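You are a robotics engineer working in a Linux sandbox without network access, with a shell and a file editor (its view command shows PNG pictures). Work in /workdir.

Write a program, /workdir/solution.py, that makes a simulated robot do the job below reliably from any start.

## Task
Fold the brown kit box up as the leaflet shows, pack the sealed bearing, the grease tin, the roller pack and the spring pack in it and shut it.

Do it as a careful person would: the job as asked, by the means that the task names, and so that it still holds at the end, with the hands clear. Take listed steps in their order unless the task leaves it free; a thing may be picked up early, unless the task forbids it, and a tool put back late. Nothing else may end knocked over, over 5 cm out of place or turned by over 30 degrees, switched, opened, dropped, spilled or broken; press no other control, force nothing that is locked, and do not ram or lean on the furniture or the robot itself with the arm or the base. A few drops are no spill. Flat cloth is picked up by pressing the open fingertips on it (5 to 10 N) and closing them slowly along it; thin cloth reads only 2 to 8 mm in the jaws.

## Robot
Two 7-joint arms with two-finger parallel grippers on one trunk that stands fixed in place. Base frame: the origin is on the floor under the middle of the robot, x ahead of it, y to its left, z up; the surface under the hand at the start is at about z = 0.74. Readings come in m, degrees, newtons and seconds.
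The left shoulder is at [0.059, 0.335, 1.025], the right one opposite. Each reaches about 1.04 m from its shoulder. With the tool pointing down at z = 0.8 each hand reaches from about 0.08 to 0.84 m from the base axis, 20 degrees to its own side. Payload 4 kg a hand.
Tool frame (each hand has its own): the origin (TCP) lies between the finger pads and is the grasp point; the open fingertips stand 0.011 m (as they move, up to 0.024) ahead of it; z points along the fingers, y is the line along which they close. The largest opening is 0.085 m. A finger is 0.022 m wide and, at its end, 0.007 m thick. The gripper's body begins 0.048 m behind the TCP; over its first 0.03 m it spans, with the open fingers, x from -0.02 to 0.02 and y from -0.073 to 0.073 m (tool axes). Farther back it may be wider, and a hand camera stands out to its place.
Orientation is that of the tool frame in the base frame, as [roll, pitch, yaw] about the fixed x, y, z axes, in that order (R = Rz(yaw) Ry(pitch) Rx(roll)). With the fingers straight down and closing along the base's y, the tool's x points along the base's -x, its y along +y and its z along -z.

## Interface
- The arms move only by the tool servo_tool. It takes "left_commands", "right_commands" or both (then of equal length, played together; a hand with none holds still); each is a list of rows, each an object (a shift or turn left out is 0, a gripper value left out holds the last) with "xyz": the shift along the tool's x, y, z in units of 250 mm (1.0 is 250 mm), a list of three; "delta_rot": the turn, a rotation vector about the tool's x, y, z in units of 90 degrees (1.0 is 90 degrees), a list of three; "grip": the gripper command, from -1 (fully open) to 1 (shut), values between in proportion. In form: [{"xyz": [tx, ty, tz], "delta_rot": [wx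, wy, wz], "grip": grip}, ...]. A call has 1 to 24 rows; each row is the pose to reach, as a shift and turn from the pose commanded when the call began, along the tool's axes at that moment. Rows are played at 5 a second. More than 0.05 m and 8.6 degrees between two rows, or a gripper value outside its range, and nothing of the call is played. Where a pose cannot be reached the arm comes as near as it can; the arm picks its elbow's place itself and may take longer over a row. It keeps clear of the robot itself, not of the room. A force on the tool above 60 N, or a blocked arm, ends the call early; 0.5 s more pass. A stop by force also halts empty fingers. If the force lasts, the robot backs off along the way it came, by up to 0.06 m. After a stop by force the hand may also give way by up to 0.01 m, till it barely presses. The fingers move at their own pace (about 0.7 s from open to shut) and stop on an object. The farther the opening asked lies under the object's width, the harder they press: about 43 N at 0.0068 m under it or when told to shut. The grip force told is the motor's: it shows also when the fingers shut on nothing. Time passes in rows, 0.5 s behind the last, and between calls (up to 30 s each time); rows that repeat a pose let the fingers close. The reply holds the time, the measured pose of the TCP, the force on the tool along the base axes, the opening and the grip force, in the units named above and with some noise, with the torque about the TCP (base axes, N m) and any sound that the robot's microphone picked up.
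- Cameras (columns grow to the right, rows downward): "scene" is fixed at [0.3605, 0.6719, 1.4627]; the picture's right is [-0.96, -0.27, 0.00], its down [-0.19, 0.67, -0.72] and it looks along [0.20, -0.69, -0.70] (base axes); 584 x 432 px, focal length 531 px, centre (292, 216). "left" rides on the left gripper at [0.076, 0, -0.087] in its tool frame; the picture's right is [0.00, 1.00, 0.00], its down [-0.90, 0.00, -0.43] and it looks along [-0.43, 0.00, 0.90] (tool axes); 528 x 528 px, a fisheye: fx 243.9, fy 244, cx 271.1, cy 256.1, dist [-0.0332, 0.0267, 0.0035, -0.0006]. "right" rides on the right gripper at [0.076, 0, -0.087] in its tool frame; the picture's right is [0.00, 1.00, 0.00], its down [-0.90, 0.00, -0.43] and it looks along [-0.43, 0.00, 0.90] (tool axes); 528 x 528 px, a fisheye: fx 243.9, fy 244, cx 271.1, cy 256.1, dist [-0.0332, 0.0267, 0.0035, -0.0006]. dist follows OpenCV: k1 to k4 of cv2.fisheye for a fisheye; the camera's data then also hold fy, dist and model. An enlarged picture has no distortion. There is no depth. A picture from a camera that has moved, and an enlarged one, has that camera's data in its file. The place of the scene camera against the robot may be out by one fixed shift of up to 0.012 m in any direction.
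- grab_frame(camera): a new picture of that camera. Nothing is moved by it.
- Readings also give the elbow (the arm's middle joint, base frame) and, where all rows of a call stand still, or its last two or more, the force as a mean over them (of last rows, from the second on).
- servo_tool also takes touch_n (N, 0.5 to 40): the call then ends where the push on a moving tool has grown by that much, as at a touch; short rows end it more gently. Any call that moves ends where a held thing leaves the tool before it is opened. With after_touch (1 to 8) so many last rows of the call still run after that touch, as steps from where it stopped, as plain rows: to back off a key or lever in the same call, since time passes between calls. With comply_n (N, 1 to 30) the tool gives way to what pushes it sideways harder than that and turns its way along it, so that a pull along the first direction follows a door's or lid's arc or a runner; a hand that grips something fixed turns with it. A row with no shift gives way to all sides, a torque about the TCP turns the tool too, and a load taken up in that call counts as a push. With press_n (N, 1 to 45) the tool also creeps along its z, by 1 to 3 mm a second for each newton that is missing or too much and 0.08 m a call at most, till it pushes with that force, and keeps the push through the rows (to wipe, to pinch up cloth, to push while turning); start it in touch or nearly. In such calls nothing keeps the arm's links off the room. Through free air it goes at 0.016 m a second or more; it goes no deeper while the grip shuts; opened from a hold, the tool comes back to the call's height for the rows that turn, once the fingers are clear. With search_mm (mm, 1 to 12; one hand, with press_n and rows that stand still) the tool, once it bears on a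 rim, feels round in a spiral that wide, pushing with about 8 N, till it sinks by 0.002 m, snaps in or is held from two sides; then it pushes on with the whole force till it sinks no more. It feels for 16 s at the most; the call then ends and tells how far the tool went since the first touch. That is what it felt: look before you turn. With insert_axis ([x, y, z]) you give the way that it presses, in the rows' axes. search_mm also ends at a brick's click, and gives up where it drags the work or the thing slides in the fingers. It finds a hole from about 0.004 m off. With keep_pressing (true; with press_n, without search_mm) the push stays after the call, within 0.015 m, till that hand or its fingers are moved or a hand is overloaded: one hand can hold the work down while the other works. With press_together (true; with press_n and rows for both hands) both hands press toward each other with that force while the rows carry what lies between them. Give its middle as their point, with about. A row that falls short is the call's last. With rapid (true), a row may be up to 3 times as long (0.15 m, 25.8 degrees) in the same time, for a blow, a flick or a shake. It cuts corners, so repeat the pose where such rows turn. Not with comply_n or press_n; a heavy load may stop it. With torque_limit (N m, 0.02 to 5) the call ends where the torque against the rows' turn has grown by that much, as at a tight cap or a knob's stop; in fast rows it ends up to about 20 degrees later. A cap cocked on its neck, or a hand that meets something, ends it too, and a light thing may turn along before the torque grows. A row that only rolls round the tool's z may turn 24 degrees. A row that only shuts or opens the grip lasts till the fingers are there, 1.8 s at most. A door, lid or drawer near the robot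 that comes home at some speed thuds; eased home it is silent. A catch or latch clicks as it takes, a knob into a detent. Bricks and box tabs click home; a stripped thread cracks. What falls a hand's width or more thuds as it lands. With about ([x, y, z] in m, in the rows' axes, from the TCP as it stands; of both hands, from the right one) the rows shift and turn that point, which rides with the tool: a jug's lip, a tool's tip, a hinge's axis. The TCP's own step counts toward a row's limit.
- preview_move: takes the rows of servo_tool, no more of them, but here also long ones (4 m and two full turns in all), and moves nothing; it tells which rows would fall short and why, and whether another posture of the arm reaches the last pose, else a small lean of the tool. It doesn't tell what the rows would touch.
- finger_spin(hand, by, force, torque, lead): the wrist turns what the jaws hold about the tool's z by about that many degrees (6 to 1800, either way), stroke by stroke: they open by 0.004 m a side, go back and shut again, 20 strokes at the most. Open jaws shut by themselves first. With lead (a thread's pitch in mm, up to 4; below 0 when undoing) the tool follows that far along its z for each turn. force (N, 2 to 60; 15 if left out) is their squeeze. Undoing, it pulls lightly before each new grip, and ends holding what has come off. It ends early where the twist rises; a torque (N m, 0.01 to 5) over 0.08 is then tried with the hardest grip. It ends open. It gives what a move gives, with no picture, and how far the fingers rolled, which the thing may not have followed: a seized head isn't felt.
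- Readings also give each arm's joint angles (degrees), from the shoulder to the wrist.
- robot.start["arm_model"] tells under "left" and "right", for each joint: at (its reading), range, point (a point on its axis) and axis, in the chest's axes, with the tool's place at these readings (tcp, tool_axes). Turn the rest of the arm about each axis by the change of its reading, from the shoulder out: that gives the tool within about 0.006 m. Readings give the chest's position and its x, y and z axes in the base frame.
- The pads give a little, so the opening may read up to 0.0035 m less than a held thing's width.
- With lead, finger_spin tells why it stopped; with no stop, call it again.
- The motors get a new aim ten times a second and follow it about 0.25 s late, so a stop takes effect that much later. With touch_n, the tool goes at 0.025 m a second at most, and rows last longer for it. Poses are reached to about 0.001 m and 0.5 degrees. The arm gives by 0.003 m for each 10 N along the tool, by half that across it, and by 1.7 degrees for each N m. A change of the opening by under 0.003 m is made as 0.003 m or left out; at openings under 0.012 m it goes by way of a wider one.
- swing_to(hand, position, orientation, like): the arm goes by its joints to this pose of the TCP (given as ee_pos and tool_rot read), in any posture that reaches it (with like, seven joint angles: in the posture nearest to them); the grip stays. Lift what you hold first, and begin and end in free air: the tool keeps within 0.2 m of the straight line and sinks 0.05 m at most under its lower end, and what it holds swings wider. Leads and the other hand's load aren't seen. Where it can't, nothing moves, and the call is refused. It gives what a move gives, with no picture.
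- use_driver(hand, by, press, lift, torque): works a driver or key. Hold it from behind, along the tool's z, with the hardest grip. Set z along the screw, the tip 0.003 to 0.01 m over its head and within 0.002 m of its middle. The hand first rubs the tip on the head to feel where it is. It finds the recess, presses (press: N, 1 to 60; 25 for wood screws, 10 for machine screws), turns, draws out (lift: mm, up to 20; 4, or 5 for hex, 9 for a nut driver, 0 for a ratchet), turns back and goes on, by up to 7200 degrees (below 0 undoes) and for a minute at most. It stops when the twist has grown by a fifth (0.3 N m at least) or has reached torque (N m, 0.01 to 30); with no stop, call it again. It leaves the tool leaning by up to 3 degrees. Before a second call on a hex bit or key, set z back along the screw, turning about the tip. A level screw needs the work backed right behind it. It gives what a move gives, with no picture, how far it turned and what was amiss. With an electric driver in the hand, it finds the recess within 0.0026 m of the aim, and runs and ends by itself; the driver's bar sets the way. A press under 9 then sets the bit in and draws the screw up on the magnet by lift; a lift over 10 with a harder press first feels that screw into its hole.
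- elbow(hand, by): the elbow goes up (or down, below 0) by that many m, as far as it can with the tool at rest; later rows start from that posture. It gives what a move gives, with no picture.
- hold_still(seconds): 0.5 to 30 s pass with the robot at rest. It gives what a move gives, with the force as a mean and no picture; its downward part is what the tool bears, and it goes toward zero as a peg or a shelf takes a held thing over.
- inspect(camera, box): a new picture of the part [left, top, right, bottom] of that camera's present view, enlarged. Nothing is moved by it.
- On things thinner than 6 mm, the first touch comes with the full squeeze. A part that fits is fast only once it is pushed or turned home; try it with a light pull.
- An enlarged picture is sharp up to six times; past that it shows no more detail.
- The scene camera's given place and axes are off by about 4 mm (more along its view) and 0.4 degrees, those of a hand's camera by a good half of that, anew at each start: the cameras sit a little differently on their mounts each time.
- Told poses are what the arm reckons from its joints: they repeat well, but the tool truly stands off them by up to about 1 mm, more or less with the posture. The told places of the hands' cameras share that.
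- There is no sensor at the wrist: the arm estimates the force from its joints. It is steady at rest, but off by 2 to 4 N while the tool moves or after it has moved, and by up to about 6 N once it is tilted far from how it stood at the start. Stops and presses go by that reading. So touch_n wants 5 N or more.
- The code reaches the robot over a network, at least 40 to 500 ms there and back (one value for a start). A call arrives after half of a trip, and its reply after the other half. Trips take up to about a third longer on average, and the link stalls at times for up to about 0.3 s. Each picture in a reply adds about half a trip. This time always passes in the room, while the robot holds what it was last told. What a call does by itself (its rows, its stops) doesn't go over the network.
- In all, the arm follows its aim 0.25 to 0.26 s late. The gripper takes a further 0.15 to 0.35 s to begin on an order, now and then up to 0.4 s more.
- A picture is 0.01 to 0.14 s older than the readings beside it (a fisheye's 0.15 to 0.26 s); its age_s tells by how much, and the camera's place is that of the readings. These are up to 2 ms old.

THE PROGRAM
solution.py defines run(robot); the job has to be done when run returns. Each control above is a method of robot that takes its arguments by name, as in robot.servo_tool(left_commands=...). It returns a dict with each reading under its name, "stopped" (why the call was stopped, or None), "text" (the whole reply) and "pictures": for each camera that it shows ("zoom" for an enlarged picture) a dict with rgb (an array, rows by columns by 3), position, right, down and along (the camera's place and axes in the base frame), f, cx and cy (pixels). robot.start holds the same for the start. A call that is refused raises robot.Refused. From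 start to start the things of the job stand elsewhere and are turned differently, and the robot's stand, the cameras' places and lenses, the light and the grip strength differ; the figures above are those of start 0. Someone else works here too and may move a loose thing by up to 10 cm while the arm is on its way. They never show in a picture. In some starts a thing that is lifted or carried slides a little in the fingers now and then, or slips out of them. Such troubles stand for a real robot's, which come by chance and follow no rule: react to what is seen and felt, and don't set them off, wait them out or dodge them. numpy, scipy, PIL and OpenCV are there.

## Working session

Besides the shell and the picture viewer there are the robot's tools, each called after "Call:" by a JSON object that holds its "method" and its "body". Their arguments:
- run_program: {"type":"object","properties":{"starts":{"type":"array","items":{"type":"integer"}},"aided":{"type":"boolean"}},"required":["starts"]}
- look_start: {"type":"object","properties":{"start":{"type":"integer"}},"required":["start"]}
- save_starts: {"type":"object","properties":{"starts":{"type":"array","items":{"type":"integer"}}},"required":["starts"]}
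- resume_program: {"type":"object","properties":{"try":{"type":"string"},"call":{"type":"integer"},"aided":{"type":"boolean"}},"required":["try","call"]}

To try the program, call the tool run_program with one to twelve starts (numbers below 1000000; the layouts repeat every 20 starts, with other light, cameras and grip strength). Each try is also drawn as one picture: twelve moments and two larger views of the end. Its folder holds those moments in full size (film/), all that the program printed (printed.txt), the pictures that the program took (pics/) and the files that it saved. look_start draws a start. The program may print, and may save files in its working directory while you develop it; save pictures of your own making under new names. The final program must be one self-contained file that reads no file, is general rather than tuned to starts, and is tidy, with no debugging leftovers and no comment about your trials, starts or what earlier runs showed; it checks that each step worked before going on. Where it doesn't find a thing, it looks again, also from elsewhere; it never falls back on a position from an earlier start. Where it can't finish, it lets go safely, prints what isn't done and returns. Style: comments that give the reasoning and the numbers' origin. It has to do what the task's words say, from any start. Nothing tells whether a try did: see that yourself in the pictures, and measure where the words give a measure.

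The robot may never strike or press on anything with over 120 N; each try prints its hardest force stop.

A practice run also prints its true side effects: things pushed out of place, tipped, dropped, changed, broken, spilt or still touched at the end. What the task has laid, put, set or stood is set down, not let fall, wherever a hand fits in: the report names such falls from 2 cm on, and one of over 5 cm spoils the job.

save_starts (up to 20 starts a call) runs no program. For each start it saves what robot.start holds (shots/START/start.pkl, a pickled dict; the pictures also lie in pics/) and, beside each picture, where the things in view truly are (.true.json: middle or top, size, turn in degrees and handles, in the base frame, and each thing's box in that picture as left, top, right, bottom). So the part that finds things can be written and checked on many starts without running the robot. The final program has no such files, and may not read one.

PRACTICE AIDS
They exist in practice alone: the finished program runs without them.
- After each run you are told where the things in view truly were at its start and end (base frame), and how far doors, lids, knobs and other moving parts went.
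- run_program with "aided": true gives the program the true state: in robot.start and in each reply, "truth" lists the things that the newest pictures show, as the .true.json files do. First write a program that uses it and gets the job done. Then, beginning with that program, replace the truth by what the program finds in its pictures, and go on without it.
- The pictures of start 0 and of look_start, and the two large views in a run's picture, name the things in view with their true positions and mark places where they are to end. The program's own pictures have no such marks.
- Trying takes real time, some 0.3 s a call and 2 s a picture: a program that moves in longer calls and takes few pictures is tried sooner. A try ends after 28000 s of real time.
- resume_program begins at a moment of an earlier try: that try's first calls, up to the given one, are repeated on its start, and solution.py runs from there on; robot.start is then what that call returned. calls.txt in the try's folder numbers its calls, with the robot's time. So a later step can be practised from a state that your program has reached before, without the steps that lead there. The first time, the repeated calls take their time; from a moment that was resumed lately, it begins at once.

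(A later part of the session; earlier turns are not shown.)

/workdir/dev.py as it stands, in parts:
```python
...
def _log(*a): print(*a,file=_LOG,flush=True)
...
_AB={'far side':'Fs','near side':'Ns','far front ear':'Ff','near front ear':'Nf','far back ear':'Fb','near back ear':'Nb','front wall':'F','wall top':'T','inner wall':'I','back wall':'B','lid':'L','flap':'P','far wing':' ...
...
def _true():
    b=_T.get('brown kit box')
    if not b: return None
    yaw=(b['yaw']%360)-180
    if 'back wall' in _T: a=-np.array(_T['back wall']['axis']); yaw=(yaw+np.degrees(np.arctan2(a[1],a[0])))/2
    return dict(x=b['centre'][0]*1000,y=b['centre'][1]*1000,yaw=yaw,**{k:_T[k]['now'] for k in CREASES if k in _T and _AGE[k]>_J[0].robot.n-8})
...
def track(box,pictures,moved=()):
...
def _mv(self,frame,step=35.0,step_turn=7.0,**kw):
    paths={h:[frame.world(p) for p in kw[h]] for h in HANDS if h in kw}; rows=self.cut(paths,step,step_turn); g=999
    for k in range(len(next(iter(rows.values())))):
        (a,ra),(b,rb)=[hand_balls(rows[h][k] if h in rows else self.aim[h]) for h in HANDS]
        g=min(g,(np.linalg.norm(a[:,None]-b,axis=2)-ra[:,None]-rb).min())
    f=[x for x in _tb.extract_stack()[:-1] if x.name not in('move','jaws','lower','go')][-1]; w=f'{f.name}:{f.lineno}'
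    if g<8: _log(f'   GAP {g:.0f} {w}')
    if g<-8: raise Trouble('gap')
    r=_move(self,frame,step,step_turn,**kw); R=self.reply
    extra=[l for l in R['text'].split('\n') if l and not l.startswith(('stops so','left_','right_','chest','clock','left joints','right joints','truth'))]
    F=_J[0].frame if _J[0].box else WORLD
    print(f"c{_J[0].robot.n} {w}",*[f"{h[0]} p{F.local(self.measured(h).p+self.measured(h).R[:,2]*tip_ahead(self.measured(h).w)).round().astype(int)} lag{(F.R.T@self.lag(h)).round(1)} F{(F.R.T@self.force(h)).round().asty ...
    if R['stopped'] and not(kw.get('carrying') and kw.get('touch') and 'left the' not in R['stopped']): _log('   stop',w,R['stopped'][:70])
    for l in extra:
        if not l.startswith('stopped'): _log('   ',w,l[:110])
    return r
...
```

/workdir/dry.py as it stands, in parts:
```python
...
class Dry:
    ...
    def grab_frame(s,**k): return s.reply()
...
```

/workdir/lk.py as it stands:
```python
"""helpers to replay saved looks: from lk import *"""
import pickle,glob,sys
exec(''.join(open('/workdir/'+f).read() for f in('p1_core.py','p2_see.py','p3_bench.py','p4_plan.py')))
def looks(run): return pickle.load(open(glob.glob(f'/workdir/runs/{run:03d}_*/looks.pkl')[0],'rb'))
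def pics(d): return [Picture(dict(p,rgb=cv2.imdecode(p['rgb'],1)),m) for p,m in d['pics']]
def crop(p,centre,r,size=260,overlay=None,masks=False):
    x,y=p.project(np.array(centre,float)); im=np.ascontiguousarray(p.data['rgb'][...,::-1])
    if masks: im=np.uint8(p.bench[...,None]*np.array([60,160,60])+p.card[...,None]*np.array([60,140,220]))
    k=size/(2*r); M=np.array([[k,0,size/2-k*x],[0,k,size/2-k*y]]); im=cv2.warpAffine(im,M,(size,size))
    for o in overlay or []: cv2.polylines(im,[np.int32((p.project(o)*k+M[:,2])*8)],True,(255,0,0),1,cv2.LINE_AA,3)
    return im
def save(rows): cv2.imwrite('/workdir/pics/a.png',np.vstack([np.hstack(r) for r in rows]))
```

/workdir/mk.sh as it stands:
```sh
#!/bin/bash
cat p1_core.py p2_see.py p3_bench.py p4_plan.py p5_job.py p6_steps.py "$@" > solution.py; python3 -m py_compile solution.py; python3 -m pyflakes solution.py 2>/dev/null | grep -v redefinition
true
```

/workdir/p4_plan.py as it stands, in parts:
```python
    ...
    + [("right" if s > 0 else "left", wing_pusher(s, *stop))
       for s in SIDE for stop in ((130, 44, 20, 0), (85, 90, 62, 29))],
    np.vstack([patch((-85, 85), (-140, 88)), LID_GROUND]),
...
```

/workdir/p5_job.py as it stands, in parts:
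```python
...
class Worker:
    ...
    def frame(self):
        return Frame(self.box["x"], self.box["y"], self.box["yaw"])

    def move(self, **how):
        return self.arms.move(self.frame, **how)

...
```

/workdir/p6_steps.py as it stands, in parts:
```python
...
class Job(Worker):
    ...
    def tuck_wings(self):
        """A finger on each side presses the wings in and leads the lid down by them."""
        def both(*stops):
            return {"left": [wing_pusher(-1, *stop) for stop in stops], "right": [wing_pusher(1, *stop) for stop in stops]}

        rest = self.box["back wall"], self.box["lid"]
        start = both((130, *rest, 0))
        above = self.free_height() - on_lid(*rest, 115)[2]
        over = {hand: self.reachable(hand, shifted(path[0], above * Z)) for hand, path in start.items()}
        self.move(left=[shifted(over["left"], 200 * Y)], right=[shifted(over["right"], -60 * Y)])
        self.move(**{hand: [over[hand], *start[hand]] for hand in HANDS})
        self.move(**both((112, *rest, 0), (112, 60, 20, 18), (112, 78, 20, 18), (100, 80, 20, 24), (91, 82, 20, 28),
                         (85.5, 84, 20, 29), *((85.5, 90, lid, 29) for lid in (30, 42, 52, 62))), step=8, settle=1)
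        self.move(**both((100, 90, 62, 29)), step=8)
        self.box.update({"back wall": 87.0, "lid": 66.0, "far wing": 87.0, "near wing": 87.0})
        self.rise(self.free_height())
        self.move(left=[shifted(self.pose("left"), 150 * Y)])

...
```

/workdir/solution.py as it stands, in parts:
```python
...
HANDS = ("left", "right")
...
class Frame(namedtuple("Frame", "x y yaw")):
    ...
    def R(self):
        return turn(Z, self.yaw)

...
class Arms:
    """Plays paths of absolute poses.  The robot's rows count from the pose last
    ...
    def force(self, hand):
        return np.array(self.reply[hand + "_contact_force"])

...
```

View /workdir/runs/055_start8/film.png

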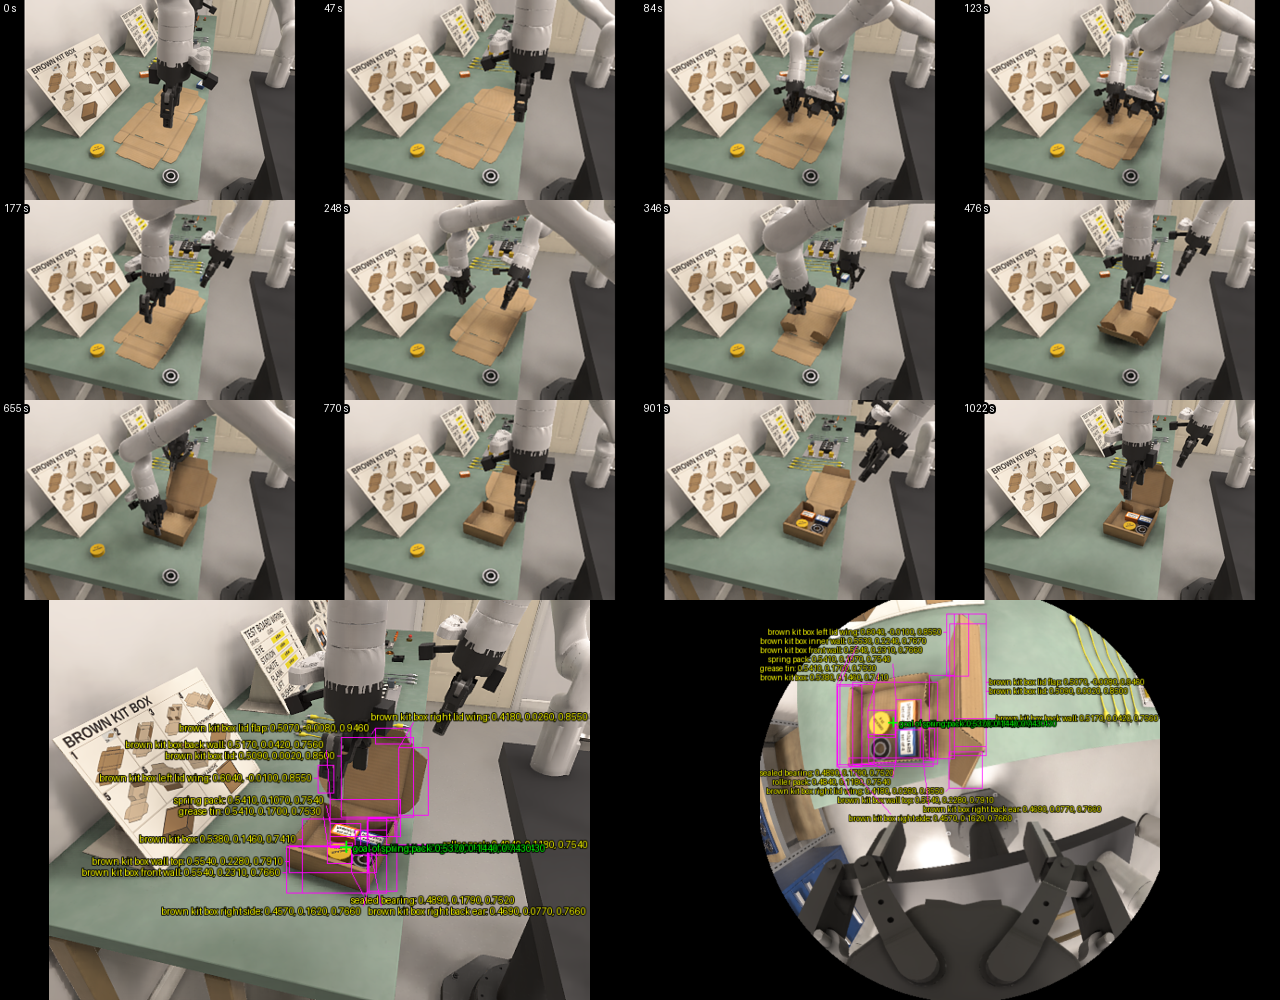

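```bash
cd /workdir; ls runs/04[0-4]_*/ | tr '\n' ' '; for r in 040 041 042 043; do echo == $r; cut -c1-170 runs/${r}_*/printed.txt | head -14; done | head -70
```

```text
runs/040_start10/: calls.txt film film.png pics printed.txt solution.py  runs/041_start10/: calls.txt film film.png pics printed.txt solution.py  runs/042_start10/: calls.txt film film.png pics printed.txt solution.py  runs/043_start10/: calls.txt film film.png pics printed.txt solution.py  runs/044_start10/: calls.txt film film.png pics printed.txt solution.py == 040
  T  ([0.501, 0.08], 0.0, 0) Lw=48 lid=7 flap=51 Rw=48
at t=537.0 left err [-0.5 -0.1 -0.9] rot 0.2 F [1.0, 2.8, 0.6] w 0.0
at t=537.0 right err [-0.2  0.6 -0.8] rot 0.2 F [-0.4, 0.1, 0.7] w 0.0
  T  ([0.501, 0.08], 0.0, 0) B=24 Lw=48 lid=7 flap=51 Rw=48
100 t=539.3 left err [-0.4 -0.1 -0.5] rot 0.2 F [-1.3, 1.0, -0.5] w 0.0
100 t=539.3 right err [1.  0.  0.1] rot 0.2 F [3.8, -1.6, 0.1] w 0.0
  T  ([0.501, 0.08], 0.0, 0) B=21 Lw=73 lid=7 flap=51 Rw=73
83 t=541.4 left err [-0.   0.3 -0.9] rot 0.3 F [1.2, -0.1, -0.6] w 0.0
83 t=541.4 right err [ 0.4 -0.4 -0.1] rot 0.2 F [2.7, -0.1, 0.2] w 0.0
  T  ([0.494, 0.081], -4.8, 0) B=22 Lw=61 lid=7 flap=51 Rw=48
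45,12 t=544.3 left err [ 0.1 -0.1 -0. ] rot 0.3 F [2.8, 0.7, -0.1] w 0.0
45,12 t=544.3 right err [-0.1  0.5  0.2] rot 0.2 F [1.4, -0.6, -2.0] w 0.0
  T  ([0.492, 0.08], -6.2, 0) B=30 Lw=48 lid=8 flap=51 Rw=48
65,20 t=547.2 left err [-0.  -0.3  0.1] rot 0.3 F [2.2, 0.0, -0.5] w 0.0
== 041
  T  ([0.501, 0.08], 0.0, 0) Lw=48 lid=7 flap=51 Rw=48
  T  ([0.501, 0.08], 0.0, 0) B=28 Lw=48 lid=8 flap=52 Rw=48
45,7 t=541.2 right err [0.3 0.2 0.7] rot 0.2 F [-0.1, -0.8, -2.4] w 0.0
  T  ([0.501, 0.08], 0.0, 0) B=44 Lw=48 lid=10 flap=52 Rw=48
65,7 t=543.6 right err [0.7 0.4 0.3] rot 0.1 F [0.5, -0.9, -2.1] w 0.0
  T  ([0.501, 0.08], 0.0, 0) B=61 Lw=48 lid=14 flap=52 Rw=48
88,7 t=546.3 right err [ 0.3  0.2 -0.2] rot 0.3 F [-0.1, -1.1, -0.9] w 0.0
  T  ([0.501, 0.08], 0.0, 0) B=79 Lw=48 lid=18 flap=52 Rw=48
90,20 t=548.4 right err [-0.1  0.3 -0.5] rot 0.4 F [0.0, -1.4, -0.7] w 0.0
  T  ([0.501, 0.08], 0.0, 0) B=89 Lw=48 lid=20 flap=52 Rw=48
90,35 t=550.5 right err [ 0.5  0.6 -0.1] rot 0.1 F [0.3, -1.4, 0.0] w 0.0
  T  ([0.501, 0.08], 0.0, 0) B=91 Lw=48 lid=32 flap=52 Rw=48
90,50 t=552.6 right err [-0.4  0.5 -0.9] rot 0.2 F [0.9, -1.0, 0.5] w 0.0
  T  ([0.501, 0.08], 0.0, 0) B=91 Lw=48 lid=47 flap=52 Rw=48
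== 042
  T  ([0.501, 0.08], 0.0, 0) B=44 Lw=48 lid=20 flap=52 Rw=48
at [3.4, 2.3, 0.2] [2.4, 1.3, 0.2]
  T  ([0.501, 0.08], 0.0, 0) B=44 Lw=48 lid=20 flap=52 Rw=48
112,60,20 [1.7, 1.4, -0.7] [1.0, -1.3, -0.7]
  T  ([0.501, 0.08], 0.0, 0) B=58 Lw=48 lid=22 flap=52 Rw=48
112,78,20 [1.4, 0.9, -0.2] [1.6, -1.1, -1.0]
  T  ([0.501, 0.08], 0.0, 0) B=72 Lw=48 lid=27 flap=52 Rw=50
100,80,20 [-0.9, -0.6, -1.7] [4.1, -1.7, -0.2]
  T  ([0.501, 0.08], 0.0, 0) B=75 Lw=64 lid=28 flap=52 Rw=67
91,82,20 [-2.0, 1.4, -0.5] [5.3, -1.8, -0.1]
  T  ([0.501, 0.08], 0.0, 0) B=77 Lw=81 lid=28 flap=52 Rw=82
85.5,84,20 [-2.7, 2.0, 1.1] [7.6, -2.4, -0.1]
  T  ([0.501, 0.08], 0.0, 0) B=79 Lw=91 lid=27 flap=52 Rw=93
85.5,90,30 [-4.2, 1.0, -1.4] [6.3, -2.3, 1.3]
== 043
  T  ([0.501, 0.08], 0.0, 0) B=87 Lw=87 lid=66 flap=52 Rw=87
bumper [1.8, 2.3, -2.0] [1.9, -1.6, -0.5] 0.0851
  T  ([0.501, 0.08], 0.0, 0) B=89 Lw=87 lid=62 flap=52 Rw=87
at [2.4, 0.0, 0.8] [1.5, -1.6, 0.0] 0.0851
  T  ([0.501, 0.08], 0.0, 0) B=89 Lw=87 lid=62 flap=54 Rw=87
30,65 [1.5, 0.5, -0.5] [1.9, -1.3, -0.2] 0.0851
  T  ([0.501, 0.08], 0.0, 0) B=89 Lw=87 lid=62 flap=58 Rw=87
30,80 [2.4, 3.0, 2.1] [1.8, -1.7, -0.2] 0.0851
  T  ([0.501, 0.08], 0.0, 0) B=89 Lw=87 lid=62 flap=74 Rw=87
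29,92 [4.0, 1.9, 1.8] [1.7, -1.6, -0.2] 0.0851
  T  ([0.501, 0.08], 0.0, 0) B=89 Lw=87 lid=63 flap=89 Rw=87
25,102 [2.2, 2.8, 0.0] [1.8, -1.8, -0.3] 0.0851
  T  ([0.501, 0.08], 0.0, 0) B=89 Lw=87 lid=67 flap=99 Rw=87
19,106 [2.1, 4.6, 1.3] [1.6, -2.3, -0.2] 0.0851
```

```bash
cd /workdir; awk '/^def run/{p=1} p' runs/042_*/solution.py | cut -c1-240; tail -n +15 runs/042_*/printed.txt | cut -c1-100 | head -16; grep -n -A6 "^def chain\|^def ori\|def tip" runs/042_*/solution.py | cut -c1-200 | head -36
```

```text
def run(robot):
    b=B(robot); b.truth(['left','right','scene'])
    Rl=ori(0,-13,0); Rr=ori(0,13,-20)
    def both(u,v,z): return dict(left=[b.tip((-u,v,z),Rl,0)],right=[b.tip((u,v,z),Rr,0)])
    def go(u,v,z,**k): b.move(**both(u,v,z),**k)
    c0=b.c.copy()
    def look(tag): print(tag,b.last['left_contact_force'],b.last['right_contact_force']); b.truth(['left','right','scene']); b.c=c0; b.yaw=0
    v,z=chain(44,20,115,0)
    b.move(left=[b.tip((-130,-60,260),Rl,0)],right=[b.tip((130,v,260),Rr,0)]); go(130,v,260); go(130,v,z); go(112,v,z); look('at')
    for u,a,l,n in ((112,60,20,18),(112,78,20,18),(100,80,20,24),(91,82,20,28),(85.5,84,20,29),(85.5,90,30,29),(85.5,90,42,29),(85.5,90,52,29),(85.5,90,62,29)):
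        v,z=chain(a,l,115,n); go(u,v,z,step=.008,settle=1); look(f'{u},{a},{l}')
    go(100,v,z,step=.006,settle=1); look('open'); go(105,v,z+30,step=.01,settle=5); look('open')
  T  ([0.501, 0.08], 0.0, 0) B=86 Lw=91 lid=36 flap=52 Rw=93
85.5,90,42 [-4.6, 1.1, 1.8] [5.7, -1.1, 1.0]
  T  ([0.501, 0.08], 0.0, 0) Lw=92 lid=46 flap=52 Rw=93
85.5,90,52 [-1.4, 0.8, 0.4] [5.5, -0.8, 1.1]
  T  ([0.501, 0.08], 0.0, 0) Lw=91 lid=56 flap=52 Rw=93
85.5,90,62 [-2.3, 1.7, -0.7] [5.6, 0.4, 1.7]
  T  ([0.501, 0.08], 0.0, 0) B=87 Lw=92 lid=66 flap=52 Rw=92
open [2.9, 1.2, 1.1] [0.0, 0.8, -0.8]
  T  ([0.501, 0.08], 0.0, 0) B=87 Lw=87 lid=66 flap=52 Rw=87
open [1.4, 1.8, -1.0] [1.3, 1.2, 0.0]
  T  ([0.501, 0.08], 0.0, 0) B=87 Lw=87 lid=66 flap=52 Rw=87
92:    def tip(s,uvz,Rb,w=0.0,side=0,dx=0):
93-        """pose that puts the fingertip (mid, or pad-face end of finger side=+-1) at uvz (mm, box frame); w opening in mm"""
94-        R=Rz(s.yaw)@Rb
95-        return (s.W(*uvz)-R@np.array([dx,side*w/2,tipz(w)])/1000,R,grip_of(w/1000))
96:def tipz(w):
97-    return 11+ (math.sqrt(57.15**2-(w/2-5.3)**2)-math.sqrt(57.15**2-(42.5-5.3)**2))*0.95
98-SHORT={'left side':'Ls','right side':'Rs','left front ear':'Lf','right front ear':'Rf','left back ear':'Lb','right back ear':'Rb','front wall':'F','wall top':'T','inner wall':'I','back wall':'B','l
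99-def hold(b,h,uvz,Rb,F,w=0.0,side=0,n=3):
100-    """press the fingertip down at uvz until the force on the tool is F (box axes)"""
101-    u,v,z=uvz
102-    b.move(**{h:[b.tip((u,v,z+10),Rb,w,side)]},settle=0)
--
109:def ori(az,lu=0,lv=0): return Ry(lu)@Rx(-lv)@Rz(az-180)@DOWN
110-def sind(a): return math.sin(math.radians(a))
111-def cosd(a): return math.cos(math.radians(a))
112-def press(b,h,uv,Rb,F,z=3,n=2):
113-    """closed fingertip presses at uv with force F (box axes)"""
114-    u,v=uv
115-    lift=7*abs(Rb[2,1])+11*abs(Rb[2,0])
--
183:def tipmeas(b,h,w,side):
184-    L=b.last; p=np.array(L[h+'_ee_pos'])+rpy(L[h+'_tool_rot'])@np.array([0,side*w/2,tipz(w)])/1000
185-    return Rz(-b.yaw)@(p-b.c)*1000
186-def front_lift(b):
187-    Rh=ori(0,0,-25); Rl=ori(0,0,3)   # tool y=-v: outer finger is side -1
188-    b.move(left=[b.tip((0,196,110),Rl,85,-1)],right=[b.tip((0,-30,90),Rh)],step=0.045)
189-    press(b,'right',(0,-30),Rh,(0,3,24))
--
245:def chain(a,l,s,n=0):
246-    """(v,z) of the point s along the lid, n off its inner face, back wall at a, lid crease at l"""
247-    v=-86.5-49*cosd(a); z=1.5+49*sind(a); t=a+l
248-    return v-s*cosd(t)+n*sind(t), z+s*sind(t)+n*cosd(t)
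249-def repinch(b,s):
250-    h='right';e=-1;R=ori(90*e); w=44; z=26; inner=-s*e
251-    P=lambda i,o,w=w,z=z: b.tip((s*(81.5-i),e*(83+o),z),R,w,inner)
```

```bash
cd /workdir; cat > mkres.py <<'E'
"""mkres.py RUN LOOK 'code' : builds a solution.py that resumes after that look (prints the call to resume at)"""
import sys,os,re,glob
from lk import *
run,k,code=int(sys.argv[1]),int(sys.argv[2]),sys.argv[3]
d=looks(run)[k]; P=pics(d); box=track(d['box'],P,d['moved'])
call=[l for l in open(glob.glob(f'runs/{run:03d}_*/log.txt')[0]) if l.startswith(f'#{k} ')][0].split()[1][1:]
open('/tmp/res.py','w').write(f'''
_TRACE=[]
_mv0=Arms.move
def _show(tag,cams=('scene',)):
    j=_J[0]
    for c in cams: j.robot.grab_frame(camera=c)
    t=_true(); F=j.frame
    _log('  T',tag,f"({{t['x']-F.x:.1f}},{{t['y']-F.y:.1f}},{{t['yaw']-F.yaw:.1f}})",' '.join(f"{{_AB[k]}}={{_T[k]['now']:.0f}}" for k in _TRACE if k in _T),*[f"{{h[0]}}{{(F.R.T@j.arms.force(h)).round().astype(int)}}" for h in HANDS])
def _mv2(self,frame,**kw):
    n=max(len(kw[h]) for h in HANDS if h in kw)
    if not _TRACE or kw.get('step',35)>20: return _mv0(self,frame,**kw)
    for i in range(n):
        r=_mv0(self,frame,**dict(kw,**{{h:[kw[h][min(i,len(kw[h])-1)]] for h in HANDS if h in kw}})); _show(i)
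    return r
Arms.move=_mv2
def _resumed(self):
    self.box={ {a:float(b) for a,b in box.items()} }
    self.mounts={ {h:[float(x) for x in p[1]] for h,p in zip(HANDS,d['pics'])} }
    self.mounts={{h:np.array(m) for h,m in self.mounts.items()}}
    self.place=self.frame; lid=["back wall","lid"]; front=["front wall","inner wall"]; _show('start',('left','right','scene'))
'''+''.join('    '+l+'\n' for l in code.split('\n'))+'Job.run=_resumed\n')
os.system('./mk.sh dev.py /tmp/res.py'); print('resume at call',call)
E
sed -i "s/not in('move','jaws','lower','go')/not in('move','jaws','lower','go','_mv2')/" dev.py
python3 mkres.py 55 33 '_TRACE[:]=["back wall","lid","far wing","near wing"]
self.tuck_wings(); self.look(*lid)'; sed -n 474,477p runs/055_*/calls.txt
```

```text
resume at call 476
474 932.0 s servo_tool
475 932.2 s grab_frame
476 932.4 s grab_frame
477 935.3 s servo_tool
```

Call:
{"method": "resume_program", "body": {"try": "055_start8", "call": 476, "aided": true}}

```text
start 8: the program ran to its end; ended at 967 s after 32 calls; force stops 0; side effects: none; picture: runs/056_start8/film.png
truly, at the start (base frame, m): brown kit box middle [0.586, 0.17, 0.741], turned 168.0 degrees; sealed bearing middle [0.491, 0.392, 0.749], turned 53.0 degrees; brown kit box inside top [0.586, 0.168, 0.743], turned 168.0 degrees; grease tin middle [0.763, 0.349, 0.75], turned 43.0 degrees; roller pack middle [0.446, -0.204, 0.751], turned -106.0 degrees; spring pack middle [0.774, -0.242, 0.751], turned -151.0 degrees; brown kit box right front ear middle [0.507, 0.302, 0.741], turned to -0.0 degrees (shut 90.0, open 0.0); brown kit box inner wall middle [0.622, 0.333, 0.741], turned to 0.0 degrees (shut 90.0, open 0.0); brown kit box wall top middle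 [0.616, 0.306, 0.741], turned to -0.0 degrees (shut 90.0, open 0.0); brown kit box lid flap middle [0.519, -0.142, 0.741], turned to 0.0 degrees (shut 90.0, open 0.0); brown kit box front wall middle [0.61, 0.278, 0.741], turned to -0.0 degrees (shut 90.0, open 0.0); brown kit box lid middle [0.54, -0.043, 0.741], turned to 0.0 degrees (shut 90.0, open 0.0); brown kit box right side middle [0.483, 0.192, 0.741], turned to 0.0 degrees (shut 90.0, open 0.0); brown kit box left lid wing middle [0.633, -0.066, 0.741], turned to 0.0 degrees (shut 90.0, open 0.0); brown kit box right lid wing middle [0.446, -0.025, 0.741], turned to 0.0 degrees (shut 90.0, open 0.0); yellow plug middle [0.469, -0.352, 0.747], turned -90.0 degrees
truly, at the end (base frame, m): brown kit box middle [0.536, 0.147, 0.741], turned 167.0 degrees; sealed bearing middle [0.509, 0.177, 0.752], turned 39.0 degrees; grease tin middle [0.573, 0.163, 0.753], turned 30.0 degrees; roller pack middle [0.496, 0.117, 0.754], turned 167.0 degrees; brown kit box lid flap middle [0.554, 0.225, 0.847], turned to 52.1 degrees (shut 90.0, open 0.0); brown kit box wall top middle [0.554, 0.228, 0.791], turned to 85.3 degrees (shut 90.0, open 0.0); brown kit box lid middle [0.533, 0.135, 0.823], turned to 66.5 degrees (shut 90.0, open 0.0); brown kit box right lid wing middle [0.459, 0.163, 0.807], turned to 87.0 degrees (shut 90.0, open 0.0); brown kit box front wall middle [0.555, 0.232, 0.766], turned to 89.4 degrees (shut 90.0, open 0.0); brown kit box left lid wing middle [0.612, 0.128, 0.807], turned to 87.0 degrees (shut 90.0, open 0.0); brown kit box right side middle [0.456, 0.165, 0.766], turned to 88.9 degrees (shut 90.0, open 0.0); brown kit box back wall middle [0.517, 0.062, 0.766], turned to 89.7 degrees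 (shut 90.0, open 0.0); brown kit box left side middle [0.616, 0.129, 0.766], turned to 88.9 degrees (shut 90.0, open 0.0)
truly, parts that move: brown kit box right front ear turns from 90 (shut) to 0 (open) degrees: -0 at the start, -0 to 169.7 on the way, 89.6 at the end; brown kit box inner wall turns from 90 (shut) to 0 (open) degrees: 0 at the start, 0 to 108.5 on the way, 93.8 at the end; brown kit box wall top turns from 90 (shut) to 0 (open) degrees: -0 at the start, -0 to 98.5 on the way, 85.3 at the end; brown kit box lid flap turns from 90 (shut) to 0 (open) degrees: 0 at the start, -0.6 to 103.9 on the way, 52.1 at the end; brown kit box front wall turns from 90 (shut) to 0 (open) degrees: -0 at the start, -0 to 97.7 on the way, 89.4 at the end; brown kit box lid turns from 90 (shut) to 0 (open) degrees: 0 at the start, -1.1 to 66.8 on the way, 66.5 at the end; brown kit box right side turns from 90 (shut) to 0 (open) degrees: 0 at the start, 0 to 133.4 on the way, 88.9 at the end; brown kit box left lid wing turns from 90 (shut) to 0 (open) degrees: 0 at the start, 0 to 94.7 on the way, 87 at the end
The box is folded, packed and shut.
```

```bash
cd /workdir; cut -c1-140 runs/056_*/log.txt
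```

```text
  T start (0.5,-1.3,-0.0)  l[ 0  2 -1] r[ 2 -1  0]
  T 0 (0.5,-1.3,-0.0) B=41 L=18 Fw=47 Nw=47 l[ 0  1 -2] r[ 1  1 -1]
  T 1 (0.5,-1.3,-0.0) B=60 L=21 Fw=48 Nw=47 l[ 3  0 -1] r[ 1  0 -1]
  T 2 (0.5,-1.3,-0.0) B=74 L=25 Fw=50 Nw=47 l[ 2 -1 -1] r[ 2 -2  0]
  T 3 (0.5,-1.3,-0.0) B=78 L=28 Fw=60 Nw=56 l[-1 -2 -2] r[ 4  0 -1]
  T 4 (0.5,-1.3,-0.0) B=80 L=28 Fw=79 Nw=76 l[-4 -2  0] r[ 7  0 -1]
  T 5 (0.5,-1.3,-0.0) B=82 L=28 Fw=88 Nw=87 l[-5  0  0] r[ 8  0 -3]
  T 6 (0.5,-1.3,-0.0) B=89 L=36 Fw=90 Nw=89 l[-3  1  0] r[8 0 0]
  T 7 (0.5,-1.3,-0.0) B=89 L=47 Fw=90 Nw=89 l[-3  0  1] r[7 0 0]
  T 8 (0.5,-1.3,-0.0) B=89 L=56 Fw=90 Nw=87 l[-4  0  1] r[8 0 0]
  T 9 (0.5,-1.3,-0.0) B=89 L=67 Fw=91 Nw=88 l[-3  0  1] r[6 1 1]
  T 0 (0.5,-1.3,-0.0) B=89 L=66 Fw=87 Nw=87 l[ 4  0 -1] r[-1  0 -2]
#0 c32 t966 _resumed/look (535,148,-13) err(-1.2,1.1,-0.1) F=88/89 T=90/85 I=90/94 B=92/90 L=65/66 P=55/52 Fs=90/89 Fw=87/87 Fb=90/96 Ns=90/
```

```bash
cd /workdir; python3 mkres.py 55 33 'T=["back wall","lid","far wing","near wing"]
def both(*stops): return {"left": [wing_pusher(-1, *stop) for stop in stops], "right": [wing_pusher(1, *stop) for stop in stops]}
def show(t): _TRACE[:]=T; _show(t); _TRACE[:]=[]
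rest = self.box["back wall"], self.box["lid"]
start = both((130, *rest, 0))
above = self.free_height() - on_lid(*rest, 115)[2]
over = {hand: self.reachable(hand, shifted(path[0], above * Z)) for hand, path in start.items()}
self.move(left=[shifted(over["left"], 200 * Y)], right=[shifted(over["right"], -60 * Y)])
self.move(**{hand: [over[hand], *start[hand]] for hand in HANDS})
self.move(**both((112, *rest, 0), (112, 60, 20, 18), (112, 78, 20, 18), (100, 80, 20, 24), (91, 82, 20, 28),(85.5, 84, 20, 29)), step=8, settle=1); show("5")
for u in (83,81,79): self.move(**both((u, 84, 20, 29)), step=8, settle=1); show(u)
for l in (30,42,52,62): self.move(**both((79, 90, l, 29)), step=8, settle=1); show(l)
self.move(**both((100, 90, 62, 29)), step=8); show("open")'
cat > tr.sh <<'E'
#!/bin/bash
cut -c1-${2:-140} /workdir/runs/$(printf %03d $1)_*/log.txt
E
chmod +x tr.sh
```

```text
resume at call 476
```

Call:
{"method": "resume_program", "body": {"try": "055_start8", "call": 476, "aided": true}}

```text
start 8: the program ran to its end; ended at 958 s after 24 calls; force stops 0; side effects: none; picture: runs/057_start8/film.png
truly, at the start (base frame, m): brown kit box middle [0.586, 0.17, 0.741], turned 168.0 degrees; sealed bearing middle [0.491, 0.392, 0.749], turned 53.0 degrees; brown kit box inside top [0.586, 0.168, 0.743], turned 168.0 degrees; grease tin middle [0.763, 0.349, 0.75], turned 43.0 degrees; roller pack middle [0.446, -0.204, 0.751], turned -106.0 degrees; spring pack middle [0.774, -0.242, 0.751], turned -151.0 degrees; brown kit box right front ear middle [0.507, 0.302, 0.741], turned to -0.0 degrees (shut 90.0, open 0.0); brown kit box inner wall middle [0.622, 0.333, 0.741], turned to 0.0 degrees (shut 90.0, open 0.0); brown kit box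 wall top middle [0.616, 0.306, 0.741], turned to -0.0 degrees (shut 90.0, open 0.0); brown kit box lid flap middle [0.519, -0.142, 0.741], turned to 0.0 degrees (shut 90.0, open 0.0); brown kit box front wall middle [0.61, 0.278, 0.741], turned to -0.0 degrees (shut 90.0, open 0.0); brown kit box lid middle [0.54, -0.043, 0.741], turned to 0.0 degrees (shut 90.0, open 0.0); brown kit box right side middle [0.483, 0.192, 0.741], turned to 0.0 degrees (shut 90.0, open 0.0); brown kit box left lid wing middle [0.633, -0.066, 0.741], turned to 0.0 degrees (shut 90.0, open 0.0); brown kit box right lid wing middle [0.446, -0.025, 0.741], turned to 0.0 degrees (shut 90.0, open 0.0); yellow plug middle [0.469, -0.352, 0.747], turned -90.0 degrees
truly, at the end (base frame, m): brown kit box middle [0.534, 0.146, 0.741], turned 166.0 degrees; sealed bearing middle [0.508, 0.176, 0.752], turned 38.0 degrees; brown kit box inside top [0.534, 0.144, 0.743], turned 166.0 degrees; grease tin middle [0.572, 0.161, 0.753], turned 29.0 degrees; roller pack middle [0.494, 0.117, 0.754], turned 166.0 degrees; spring pack middle [0.559, 0.101, 0.754], turned 166.0 degrees; brown kit box left lid wing middle [0.608, 0.119, 0.816], turned to 86.8 degrees (shut 90.0, open 0.0); brown kit box right lid wing middle [0.456, 0.156, 0.816], turned to 86.8 degrees (shut 90.0, open 0.0); brown kit box left side middle [0.614, 0.126, 0.766], turned to 88.9 degrees (shut 90.0, open 0.0); brown kit box right side middle [0.455, 0.165, 0.766], turned to 88.9 degrees (shut 90.0, open 0.0); brown kit box lid middle [0.529, 0.126, 0.831], turned to 66.6 degrees (shut 90.0, open 0.0); brown kit box lid flap middle [0.551, 0.212, 0.863], turned to 52.1 degrees (shut 90.0, open 0.0); brown kit box wall top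 middle [0.554, 0.227, 0.791], turned to 85.3 degrees (shut 90.0, open 0.0); brown kit box inner wall middle [0.553, 0.223, 0.767], turned to 93.8 degrees (shut 90.0, open 0.0); brown kit box left back ear middle [0.567, 0.052, 0.766], turned to 89.1 degrees (shut 90.0, open 0.0); brown kit box front wall middle [0.555, 0.23, 0.766], turned to 89.4 degrees (shut 90.0, open 0.0)
truly, parts that move: brown kit box right front ear turns from 90 (shut) to 0 (open) degrees: -0 at the start, -0 to -0 on the way, -0 at the end; brown kit box inner wall turns from 90 (shut) to 0 (open) degrees: 0 at the start, 0 to 93.8 on the way, 93.8 at the end; brown kit box wall top turns from 90 (shut) to 0 (open) degrees: -0 at the start, -0 to 85.3 on the way, 85.3 at the end; brown kit box lid flap turns from 90 (shut) to 0 (open) degrees: 0 at the start, 0 to 52.1 on the way, 52.1 at the end; brown kit box front wall turns from 90 (shut) to 0 (open) degrees: -0 at the start, -0 to 89.4 on the way, 89.4 at the end; brown kit box lid turns from 90 (shut) to 0 (open) degrees: 0 at the start, 0 to 67.1 on the way, 66.6 at the end; brown kit box right side turns from 90 (shut) to 0 (open) degrees: 0 at the start, 0 to 88.9 on the way, 88.9 at the end; brown kit box left lid wing turns from 90 (shut) to 0 (open) degrees: 0 at the start, 0 to 106.6 on the way, 86.8 at the end
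The box is folded, packed and shut.
```

```bash
cd /workdir; ./tr.sh 57
```

```text
  T start (0.5,-1.3,-0.0)  l[ 0  2 -1] r[ 2 -1  0]
  T 5 (0.5,-2.3,-0.4) B=81 L=26 Fw=92 Nw=90 l[-3  0  0] r[ 7 -2 -1]
  T 83 (0.5,-1.3,-0.4) B=81 L=26 Fw=99 Nw=96 l[-5 -1  0] r[ 8  1 -2]
  T 81 (0.5,-1.3,-0.4) B=81 L=26 Fw=102 Nw=99 l[-6  0 -1] r[ 9  1 -3]
  T 79 (0.5,-1.3,-0.4) B=81 L=26 Fw=107 Nw=105 l[-8  1  0] r[10  1 -2]
  T 30 (-0.5,-2.3,-0.4) B=86 L=37 Fw=105 Nw=106 l[-5 -1  1] r[9 1 1]
  T 42 (-0.5,-2.3,-0.4) B=86 L=48 Fw=104 Nw=106 l[-4 -1  2] r[9 1 1]
  T 52 (-0.5,-2.3,-0.9) B=86 L=58 Fw=103 Nw=104 l[-1  1  0] r[7 2 3]
  T 62 (-0.5,-2.3,-0.9) B=86 L=67 Fw=103 Nw=104 l[-1  0  1] r[8 2 1]
  T open (-1.5,-2.3,-0.9) B=86 L=67 Fw=87 Nw=87 l[4 1 0] r[1 1 0]
```

```bash
cd /workdir; python3 - <<'E'
s=open('p6_steps.py').read()
old=s[s.index("        self.move(**both((112, *rest, 0)"):s.index("        self.box.update({\"back wall\": 87.0")]
new='''        self.move(**both((112, *rest, 0), (112, 60, 20, 18), (112, 78, 20, 18)), step=8, settle=2)
        tare = self.arms.force("right") - self.arms.force("left")
        # The wings go to about 98 degrees; under 87 they would land on the side walls.
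        self.move(**both((100, 80, 20, 24), (91, 82, 20, 28), (85, 84, 20, 29), (82, 84, 20, 29)), step=6, settle=3)
        if (self.frame.R.T @ (self.arms.force("right") - self.arms.force("left") - tare))[0] < 6:    # 7 N each, if met
            self.move(**both((130, 84, 20, 29)), step=8)
            return
        self.move(**both(*((82, 90, lid, 29) for lid in (30, 42, 52, 62))), step=8, settle=1)
        self.move(**both((100, 90, 62, 29)), step=8)
'''
s=s.replace(old,new)
open('p6_steps.py','w').write(s)
E
sed -i 's/(85, 90, 62, 29))\]/(82, 90, 62, 29))]/' p4_plan.py
python3 mkres.py 55 33 'self.insist("the wings are not in", self.tuck_wings, lambda: self.lid_gap() < 40, lid + ["far wing", "near wing"])
self.insist("the flap is not in", self.tuck_flap, lambda: self.lid_gap() < 16, lid + ["flap"])
self.insist("the lid is not shut", self.press_lid, lambda: self.lid_gap() < 3, lid)
_TRACE[:]=lid+["flap"]; _show("end")'
```

```text
resume at call 476
```

Call:
{"method": "resume_program", "body": {"try": "055_start8", "call": 476, "aided": true}}

```text
start 8: the program ran to its end; ended at 1085 s after 90 calls; force stops 0; side effects: none; picture: runs/058_start8/film.png
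truly, at the start (base frame, m): brown kit box middle [0.586, 0.17, 0.741], turned 168.0 degrees; sealed bearing middle [0.491, 0.392, 0.749], turned 53.0 degrees; brown kit box inside top [0.586, 0.168, 0.743], turned 168.0 degrees; grease tin middle [0.763, 0.349, 0.75], turned 43.0 degrees; roller pack middle [0.446, -0.204, 0.751], turned -106.0 degrees; spring pack middle [0.774, -0.242, 0.751], turned -151.0 degrees; brown kit box right front ear middle [0.507, 0.302, 0.741], turned to -0.0 degrees (shut 90.0, open 0.0); brown kit box inner wall middle [0.622, 0.333, 0.741], turned to 0.0 degrees (shut 90.0, open 0.0); brown kit box wall top middle [0.616, 0.306, 0.741], turned to -0.0 degrees (shut 90.0, open 0.0); brown kit box lid flap middle [0.519, -0.142, 0.741], turned to 0.0 degrees (shut 90.0, open 0.0); brown kit box front wall middle [0.61, 0.278, 0.741], turned to -0.0 degrees (shut 90.0, open 0.0); brown kit box lid middle [0.54, -0.043, 0.741], turned to 0.0 degrees (shut 90.0, open 0.0); brown kit box right side middle [0.483, 0.192, 0.741], turned to 0.0 degrees (shut 90.0, open 0.0); brown kit box left lid wing middle [0.633, -0.066, 0.741], turned to 0.0 degrees (shut 90.0, open 0.0); brown kit box right lid wing middle [0.446, -0.025, 0.741], turned to 0.0 degrees (shut 90.0, open 0.0); yellow plug middle [0.469, -0.352, 0.747], turned -90.0 degrees
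truly, at the end (base frame, m): brown kit box inside top [0.526, 0.141, 0.743], turned 162.0 degrees; brown kit box wall top middle [0.552, 0.222, 0.791], turned to 85.3 degrees (shut 90.0, open 0.0); brown kit box lid flap middle [0.55, 0.215, 0.769], turned to 88.6 degrees (shut 90.0, open 0.0); brown kit box front wall middle [0.553, 0.225, 0.766], turned to 89.4 degrees (shut 90.0, open 0.0); brown kit box inner wall middle [0.551, 0.218, 0.767], turned to 93.8 degrees (shut 90.0, open 0.0); brown kit box lid middle [0.525, 0.137, 0.79], turned to 91.4 degrees (shut 90.0, open 0.0); brown kit box right lid wing middle [0.452, 0.164, 0.771], turned to 87.7 degrees (shut 90.0, open 0.0); brown kit box right side middle [0.449, 0.168, 0.766], turned to 89.3 degrees (shut 90.0, open 0.0); brown kit box back wall middle [0.5, 0.06, 0.766], turned to 89.1 degrees (shut 90.0, open 0.0); brown kit box left lid wing middle [0.6, 0.116, 0.771], turned to 87.7 degrees (shut 90.0, open 0.0); brown kit box left side middle [0.604, 0.117, 0.766], turned to 89.3 degrees (shut 90.0, open 0.0)
truly, parts that move: brown kit box right front ear turns from 90 (shut) to 0 (open) degrees: -0 at the start, -0 to 89.6 on the way, 89.6 at the end; brown kit box inner wall turns from 90 (shut) to 0 (open) degrees: 0 at the start, 0 to 93.8 on the way, 93.8 at the end; brown kit box wall top turns from 90 (shut) to 0 (open) degrees: -0 at the start, -0 to 85.3 on the way, 85.3 at the end; brown kit box lid flap turns from 90 (shut) to 0 (open) degrees: 0 at the start, 0 to 100.8 on the way, 88.6 at the end; brown kit box front wall turns from 90 (shut) to 0 (open) degrees: -0 at the start, -0 to 89.4 on the way, 89.4 at the end; brown kit box lid turns from 90 (shut) to 0 (open) degrees: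 0 at the start, 0 to 91.4 on the way, 91.4 at the end; brown kit box right side turns from 90 (shut) to 0 (open) degrees: 0 at the start, 0 to 89.3 on the way, 89.3 at the end; brown kit box left lid wing turns from 90 (shut) to 0 (open) degrees: 0 at the start, 0 to 101.6 on the way, 87.7 at the end
Not done: the lid is not shut
```

```bash
cd /workdir; ./tr.sh 58 170; grep "tuck_flap\|press_lid\|back_up" runs/058_*/moves.txt | cut -c1-140 | head -14
```

```text
  T start (0.5,-1.3,-0.0)  l[ 0  2 -1] r[ 2 -1  0]
#0 c12 t953 _resumed/look (531,145,-15) err(-1.4,0.9,-0.2) F=88/89 T=90/85 I=90/94 B=37/35 L=13/16 P=56/52 Fw=47/47 Ns=90/89 Nw=47/47 Nb=90/95 
#1 c22 t974 _resumed/look (526,143,-18) err(-0.9,1.3,0.2) B=37/35 L=13/16 Fw=47/47 Nw=46/47 
#2 c34 t1001 _resumed/look (526,144,-18) err(-0.4,1.8,-0.1) B=88/87 L=68/68 Fs=90/89 Fw=89/87 Nw=84/87 
#3 c45 t1020 _resumed/look (526,143,-18) err(-0.4,0.8,-0.1) B=92/90 L=78/79 P=78/96 
#4 c56 t1035 _resumed/look (525,143,-18) err(-0.8,1.0,0.0) B=90/89 L=86/91 P=74/89 Nf=107/90 
#5 c67 t1051 _resumed/look (525,143,-18) err(-0.8,1.0,-0.0) B=90/89 L=86/91 
#6 c78 t1067 _resumed/look (525,143,-18) err(-0.9,1.3,0.1) B=91/89 L=86/91 
#7 c89 t1083 _resumed/look (525,143,-18) err(-1.7,1.2,0.1) B=90/89 L=87/91 
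c35 back_up:1443 l p[  0  75 167] lag[-0.4 -0.5  0. ] F[ 1  2 -2] w85.0 r p[  -1 -125  152] lag[-0.8  0.2 -1.2] F[1 1 0] w0.0 
c36 back_up:1444 r p[  -1 -120   69] lag[-0.8 -0.3 -1.3] F[ 1  1 -2] w0.0 
c37 back_up:1445 r p[  -2 -110   35] lag[-1.6  0.1 -0.7] F[ 2  1 -2] w0.0 
c38 back_up:1446 r p[ -2 -97  35] lag[-1.8 -1.5 -0.7] F[ 1 -1 -1] w0.0 
c39 tuck_flap:1457 l p[  0  46 117] lag[-0.4 -0.2 -0.4] F[1 4 1] w85.0 
c40 tuck_flap:1458 l p[-1 32 65] lag[-0.7 -0.3  0.2] F[3 4 2] w85.0 
c41 tuck_flap:1460 l p[ 0 44 73] lag[-0.3  0.1  0. ] F[ 1  1 -2] w85.0 r p[  -1 -115   35] lag[-1.2  0.3 -0.9] F[ 1  1 -3] w0.0 
c46 back_up:1443 l p[ -1  60 125] lag[-0.7 -0.1  0.4] F[ 1  1 -2] w0.0 r p[  -1 -126  115] lag[-0.6 -0.4 -1. ] F[ 1 -1 -2] w0.0 
c47 back_up:1444 r p[  -1 -120   69] lag[-1.2  0.2 -0.5] F[ 1  2 -3] w0.0 
c48 back_up:1445 r p[  -2 -110   35] lag[-1.8 -0.3 -1. ] F[ 0  1 -2] w0.0 
c49 back_up:1446 r p[ -1 -95  35] lag[-1.2 -0.3 -0.8] F[1 1 0] w0.0 
c50 press_lid:1466 l p[-1 59 85] lag[-0.6 -0.7  0.4] F[ 1  2 -1] w0.0 
c51 press_lid:1467 l p[ 0 60 52] lag[-0.5  0.   1.6] F[2 5 3] w0.0 
c52 press_lid:1468 l p[-1 60 81] lag[-0.6 -0.1  0.8] F[ 1  2 -3] w0.0 r p[  -1 -116   35] lag[-1.1 -0.4 -0.6] F[ 1  2 -2] w0.0 
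```

```bash
cd /workdir; grep "tuck_wings" runs/058_*/moves.txt | cut -c1-170 | sed 's/tuck_wings//; s/ w0.0//g'
```

```text
c4 :1425 l p[-131   16  246] lag[-1.2 -0.5  0.5] F[ 3  2 -1] r p[ 129 -242  244] lag[-0.5  0.7 -1.7] F[ 1 -1  0] 
c5 :1426 l p[-132 -183  132] lag[-1.7 -0.2  0.2] F[3 1 0] r p[ 130 -182  130] lag[-0.3  1.3 -2.2] F[ 2  2 -1] 
c6 :1427 l p[-113  -63  161] lag[-0.7  0.   0.2] F[ 1  0 -1] r p[111 -62 159] lag[-0.9  1.1 -1.9] F[ 3 -1  0] 
c7 :1430 l p[-83 -36 155] lag[-0.7 -0.5  0.2] F[0 0 1] r p[ 81 -35 153] lag[-0.9  0.3 -1.5] F[ 2  1 -3] 
c8 :1432 l p[-131  -36  156] lag[-0.7  0.   1.1] F[ 3  0 -1] r p[128 -35 153] lag[-1.6  0.9 -1.5] F[1 1 0] 
c13 :1425 l p[-131    0  230] lag[-1.  -0.5  0.6] F[ 3  2 -1] r p[ 130 -259  228] lag[-0.2  0.6 -1.7] F[ 1  2 -1] 
c14 :1426 l p[-131 -200  119] lag[-1.  -0.2  0.5] F[3 1 0] r p[ 129 -198  118] lag[-0.7  1.6 -1.3] F[ 1  1 -1] 
c16 :1427 l p[-113  -63  161] lag[-1.1  0.2  0.2] F[ 2  0 -1] r p[111 -62 160] lag[-0.8  0.6 -1.2] F[ 1  0 -1] 
c17 :1430 l p[-83 -36 155] lag[-0.9 -0.2  0.4] F[ 0  0 -1] r p[ 81 -35 153] lag[-0.9  0.5 -1.7] F[ 2  1 -1] 
c18 :1432 l p[-131  -35  155] lag[-0.6  0.3  0.7] F[ 3  0 -1] r p[129 -35 153] lag[-1.4  1.1 -1.7] F[ 0  2 -1] 
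c23 :1425 l p[-131    0  229] lag[-0.7  0.4  0.7] F[3 2 0] r p[ 129 -260  227] lag[-0.6  0.5 -1.3] F[2 2 0] 
c24 :1426 l p[-132 -200  118] lag[-2.  -0.1  0.2] F[2 2 0] r p[ 129 -199  117] lag[-1.1  1.  -1.7] F[ 1  1 -1] 
c26 :1427 l p[-113  -63  161] lag[-1.1 -0.1  0.2] F[ 2  0 -1] r p[111 -63 160] lag[-0.6  0.3 -1.1] F[2 2 0] 
c27 :1430 l p[-86 -35 155] lag[-3.7  0.4 -0.2] F[-6  0  1] r p[ 87 -36 153] lag[ 4.5 -0.6 -1.9] F[ 9  1 -2] 
c28 :1434 l p[-85  29  78] lag[-2.9  0.8 -0.6] F[-3  1  1] r p[85 28 79] lag[ 3.  -0.3 -0.2] F[7 0 1] 
c29 :1435 l p[-100   28   80] lag[-0.3 -0.3  1.1] F[ 4  3 -1] r p[98 29 76] lag[-1.9  0.3 -2.4] F[ 1  1 -1] 
c31 :1438 l p[-100  179  161] lag[0.5 0.5 0.4] F[ 1  0 -1] 
```

```bash
cd /workdir; python3 mkres.py 55 33 'T=["back wall","lid","far wing","near wing"]
def both(*stops): return {"left": [wing_pusher(-1, *stop) for stop in stops], "right": [wing_pusher(1, *stop) for stop in stops]}
def show(t): _TRACE[:]=T; _show(t); _TRACE[:]=[]
for du,dv in ((0,0),(4,0),(-4,0),(0,6),(0,-6),(3,6),(-3,6)):
    self.box["x"]+=du; self.box["y"]+=dv
    rest = self.box["back wall"], self.box["lid"]
    start = both((130, *rest, -5))
    above = self.free_height() - on_lid(*rest, 115)[2]
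    over = {hand: self.reachable(hand, shifted(path[0], above * Z)) for hand, path in start.items()}
    self.move(left=[shifted(over["left"], 200 * Y)], right=[shifted(over["right"], -60 * Y)])
    self.move(**{hand: [over[hand], *start[hand]] for hand in HANDS})
    self.move(**both((108, *rest, -5), (105, 60, 20, 6), (105, 78, 20, 9)), step=8, settle=2); show(f"{du},{dv} up")
    self.move(**both((98, 80, 20, 19), (91, 82, 20, 25), (85, 84, 20, 27), (82, 84, 20, 27)), step=6, settle=3); show("in")
    self.move(**both((100, 84, 20, 15), (104, 70, 20, 6), (108, *rest, -5), (130, *rest, -5)), step=8)
    self.rise(self.free_height()); self.move(left=[shifted(self.pose("left"), 150 * Y)]); self.look(*lid)'
```

```text
resume at call 476
```

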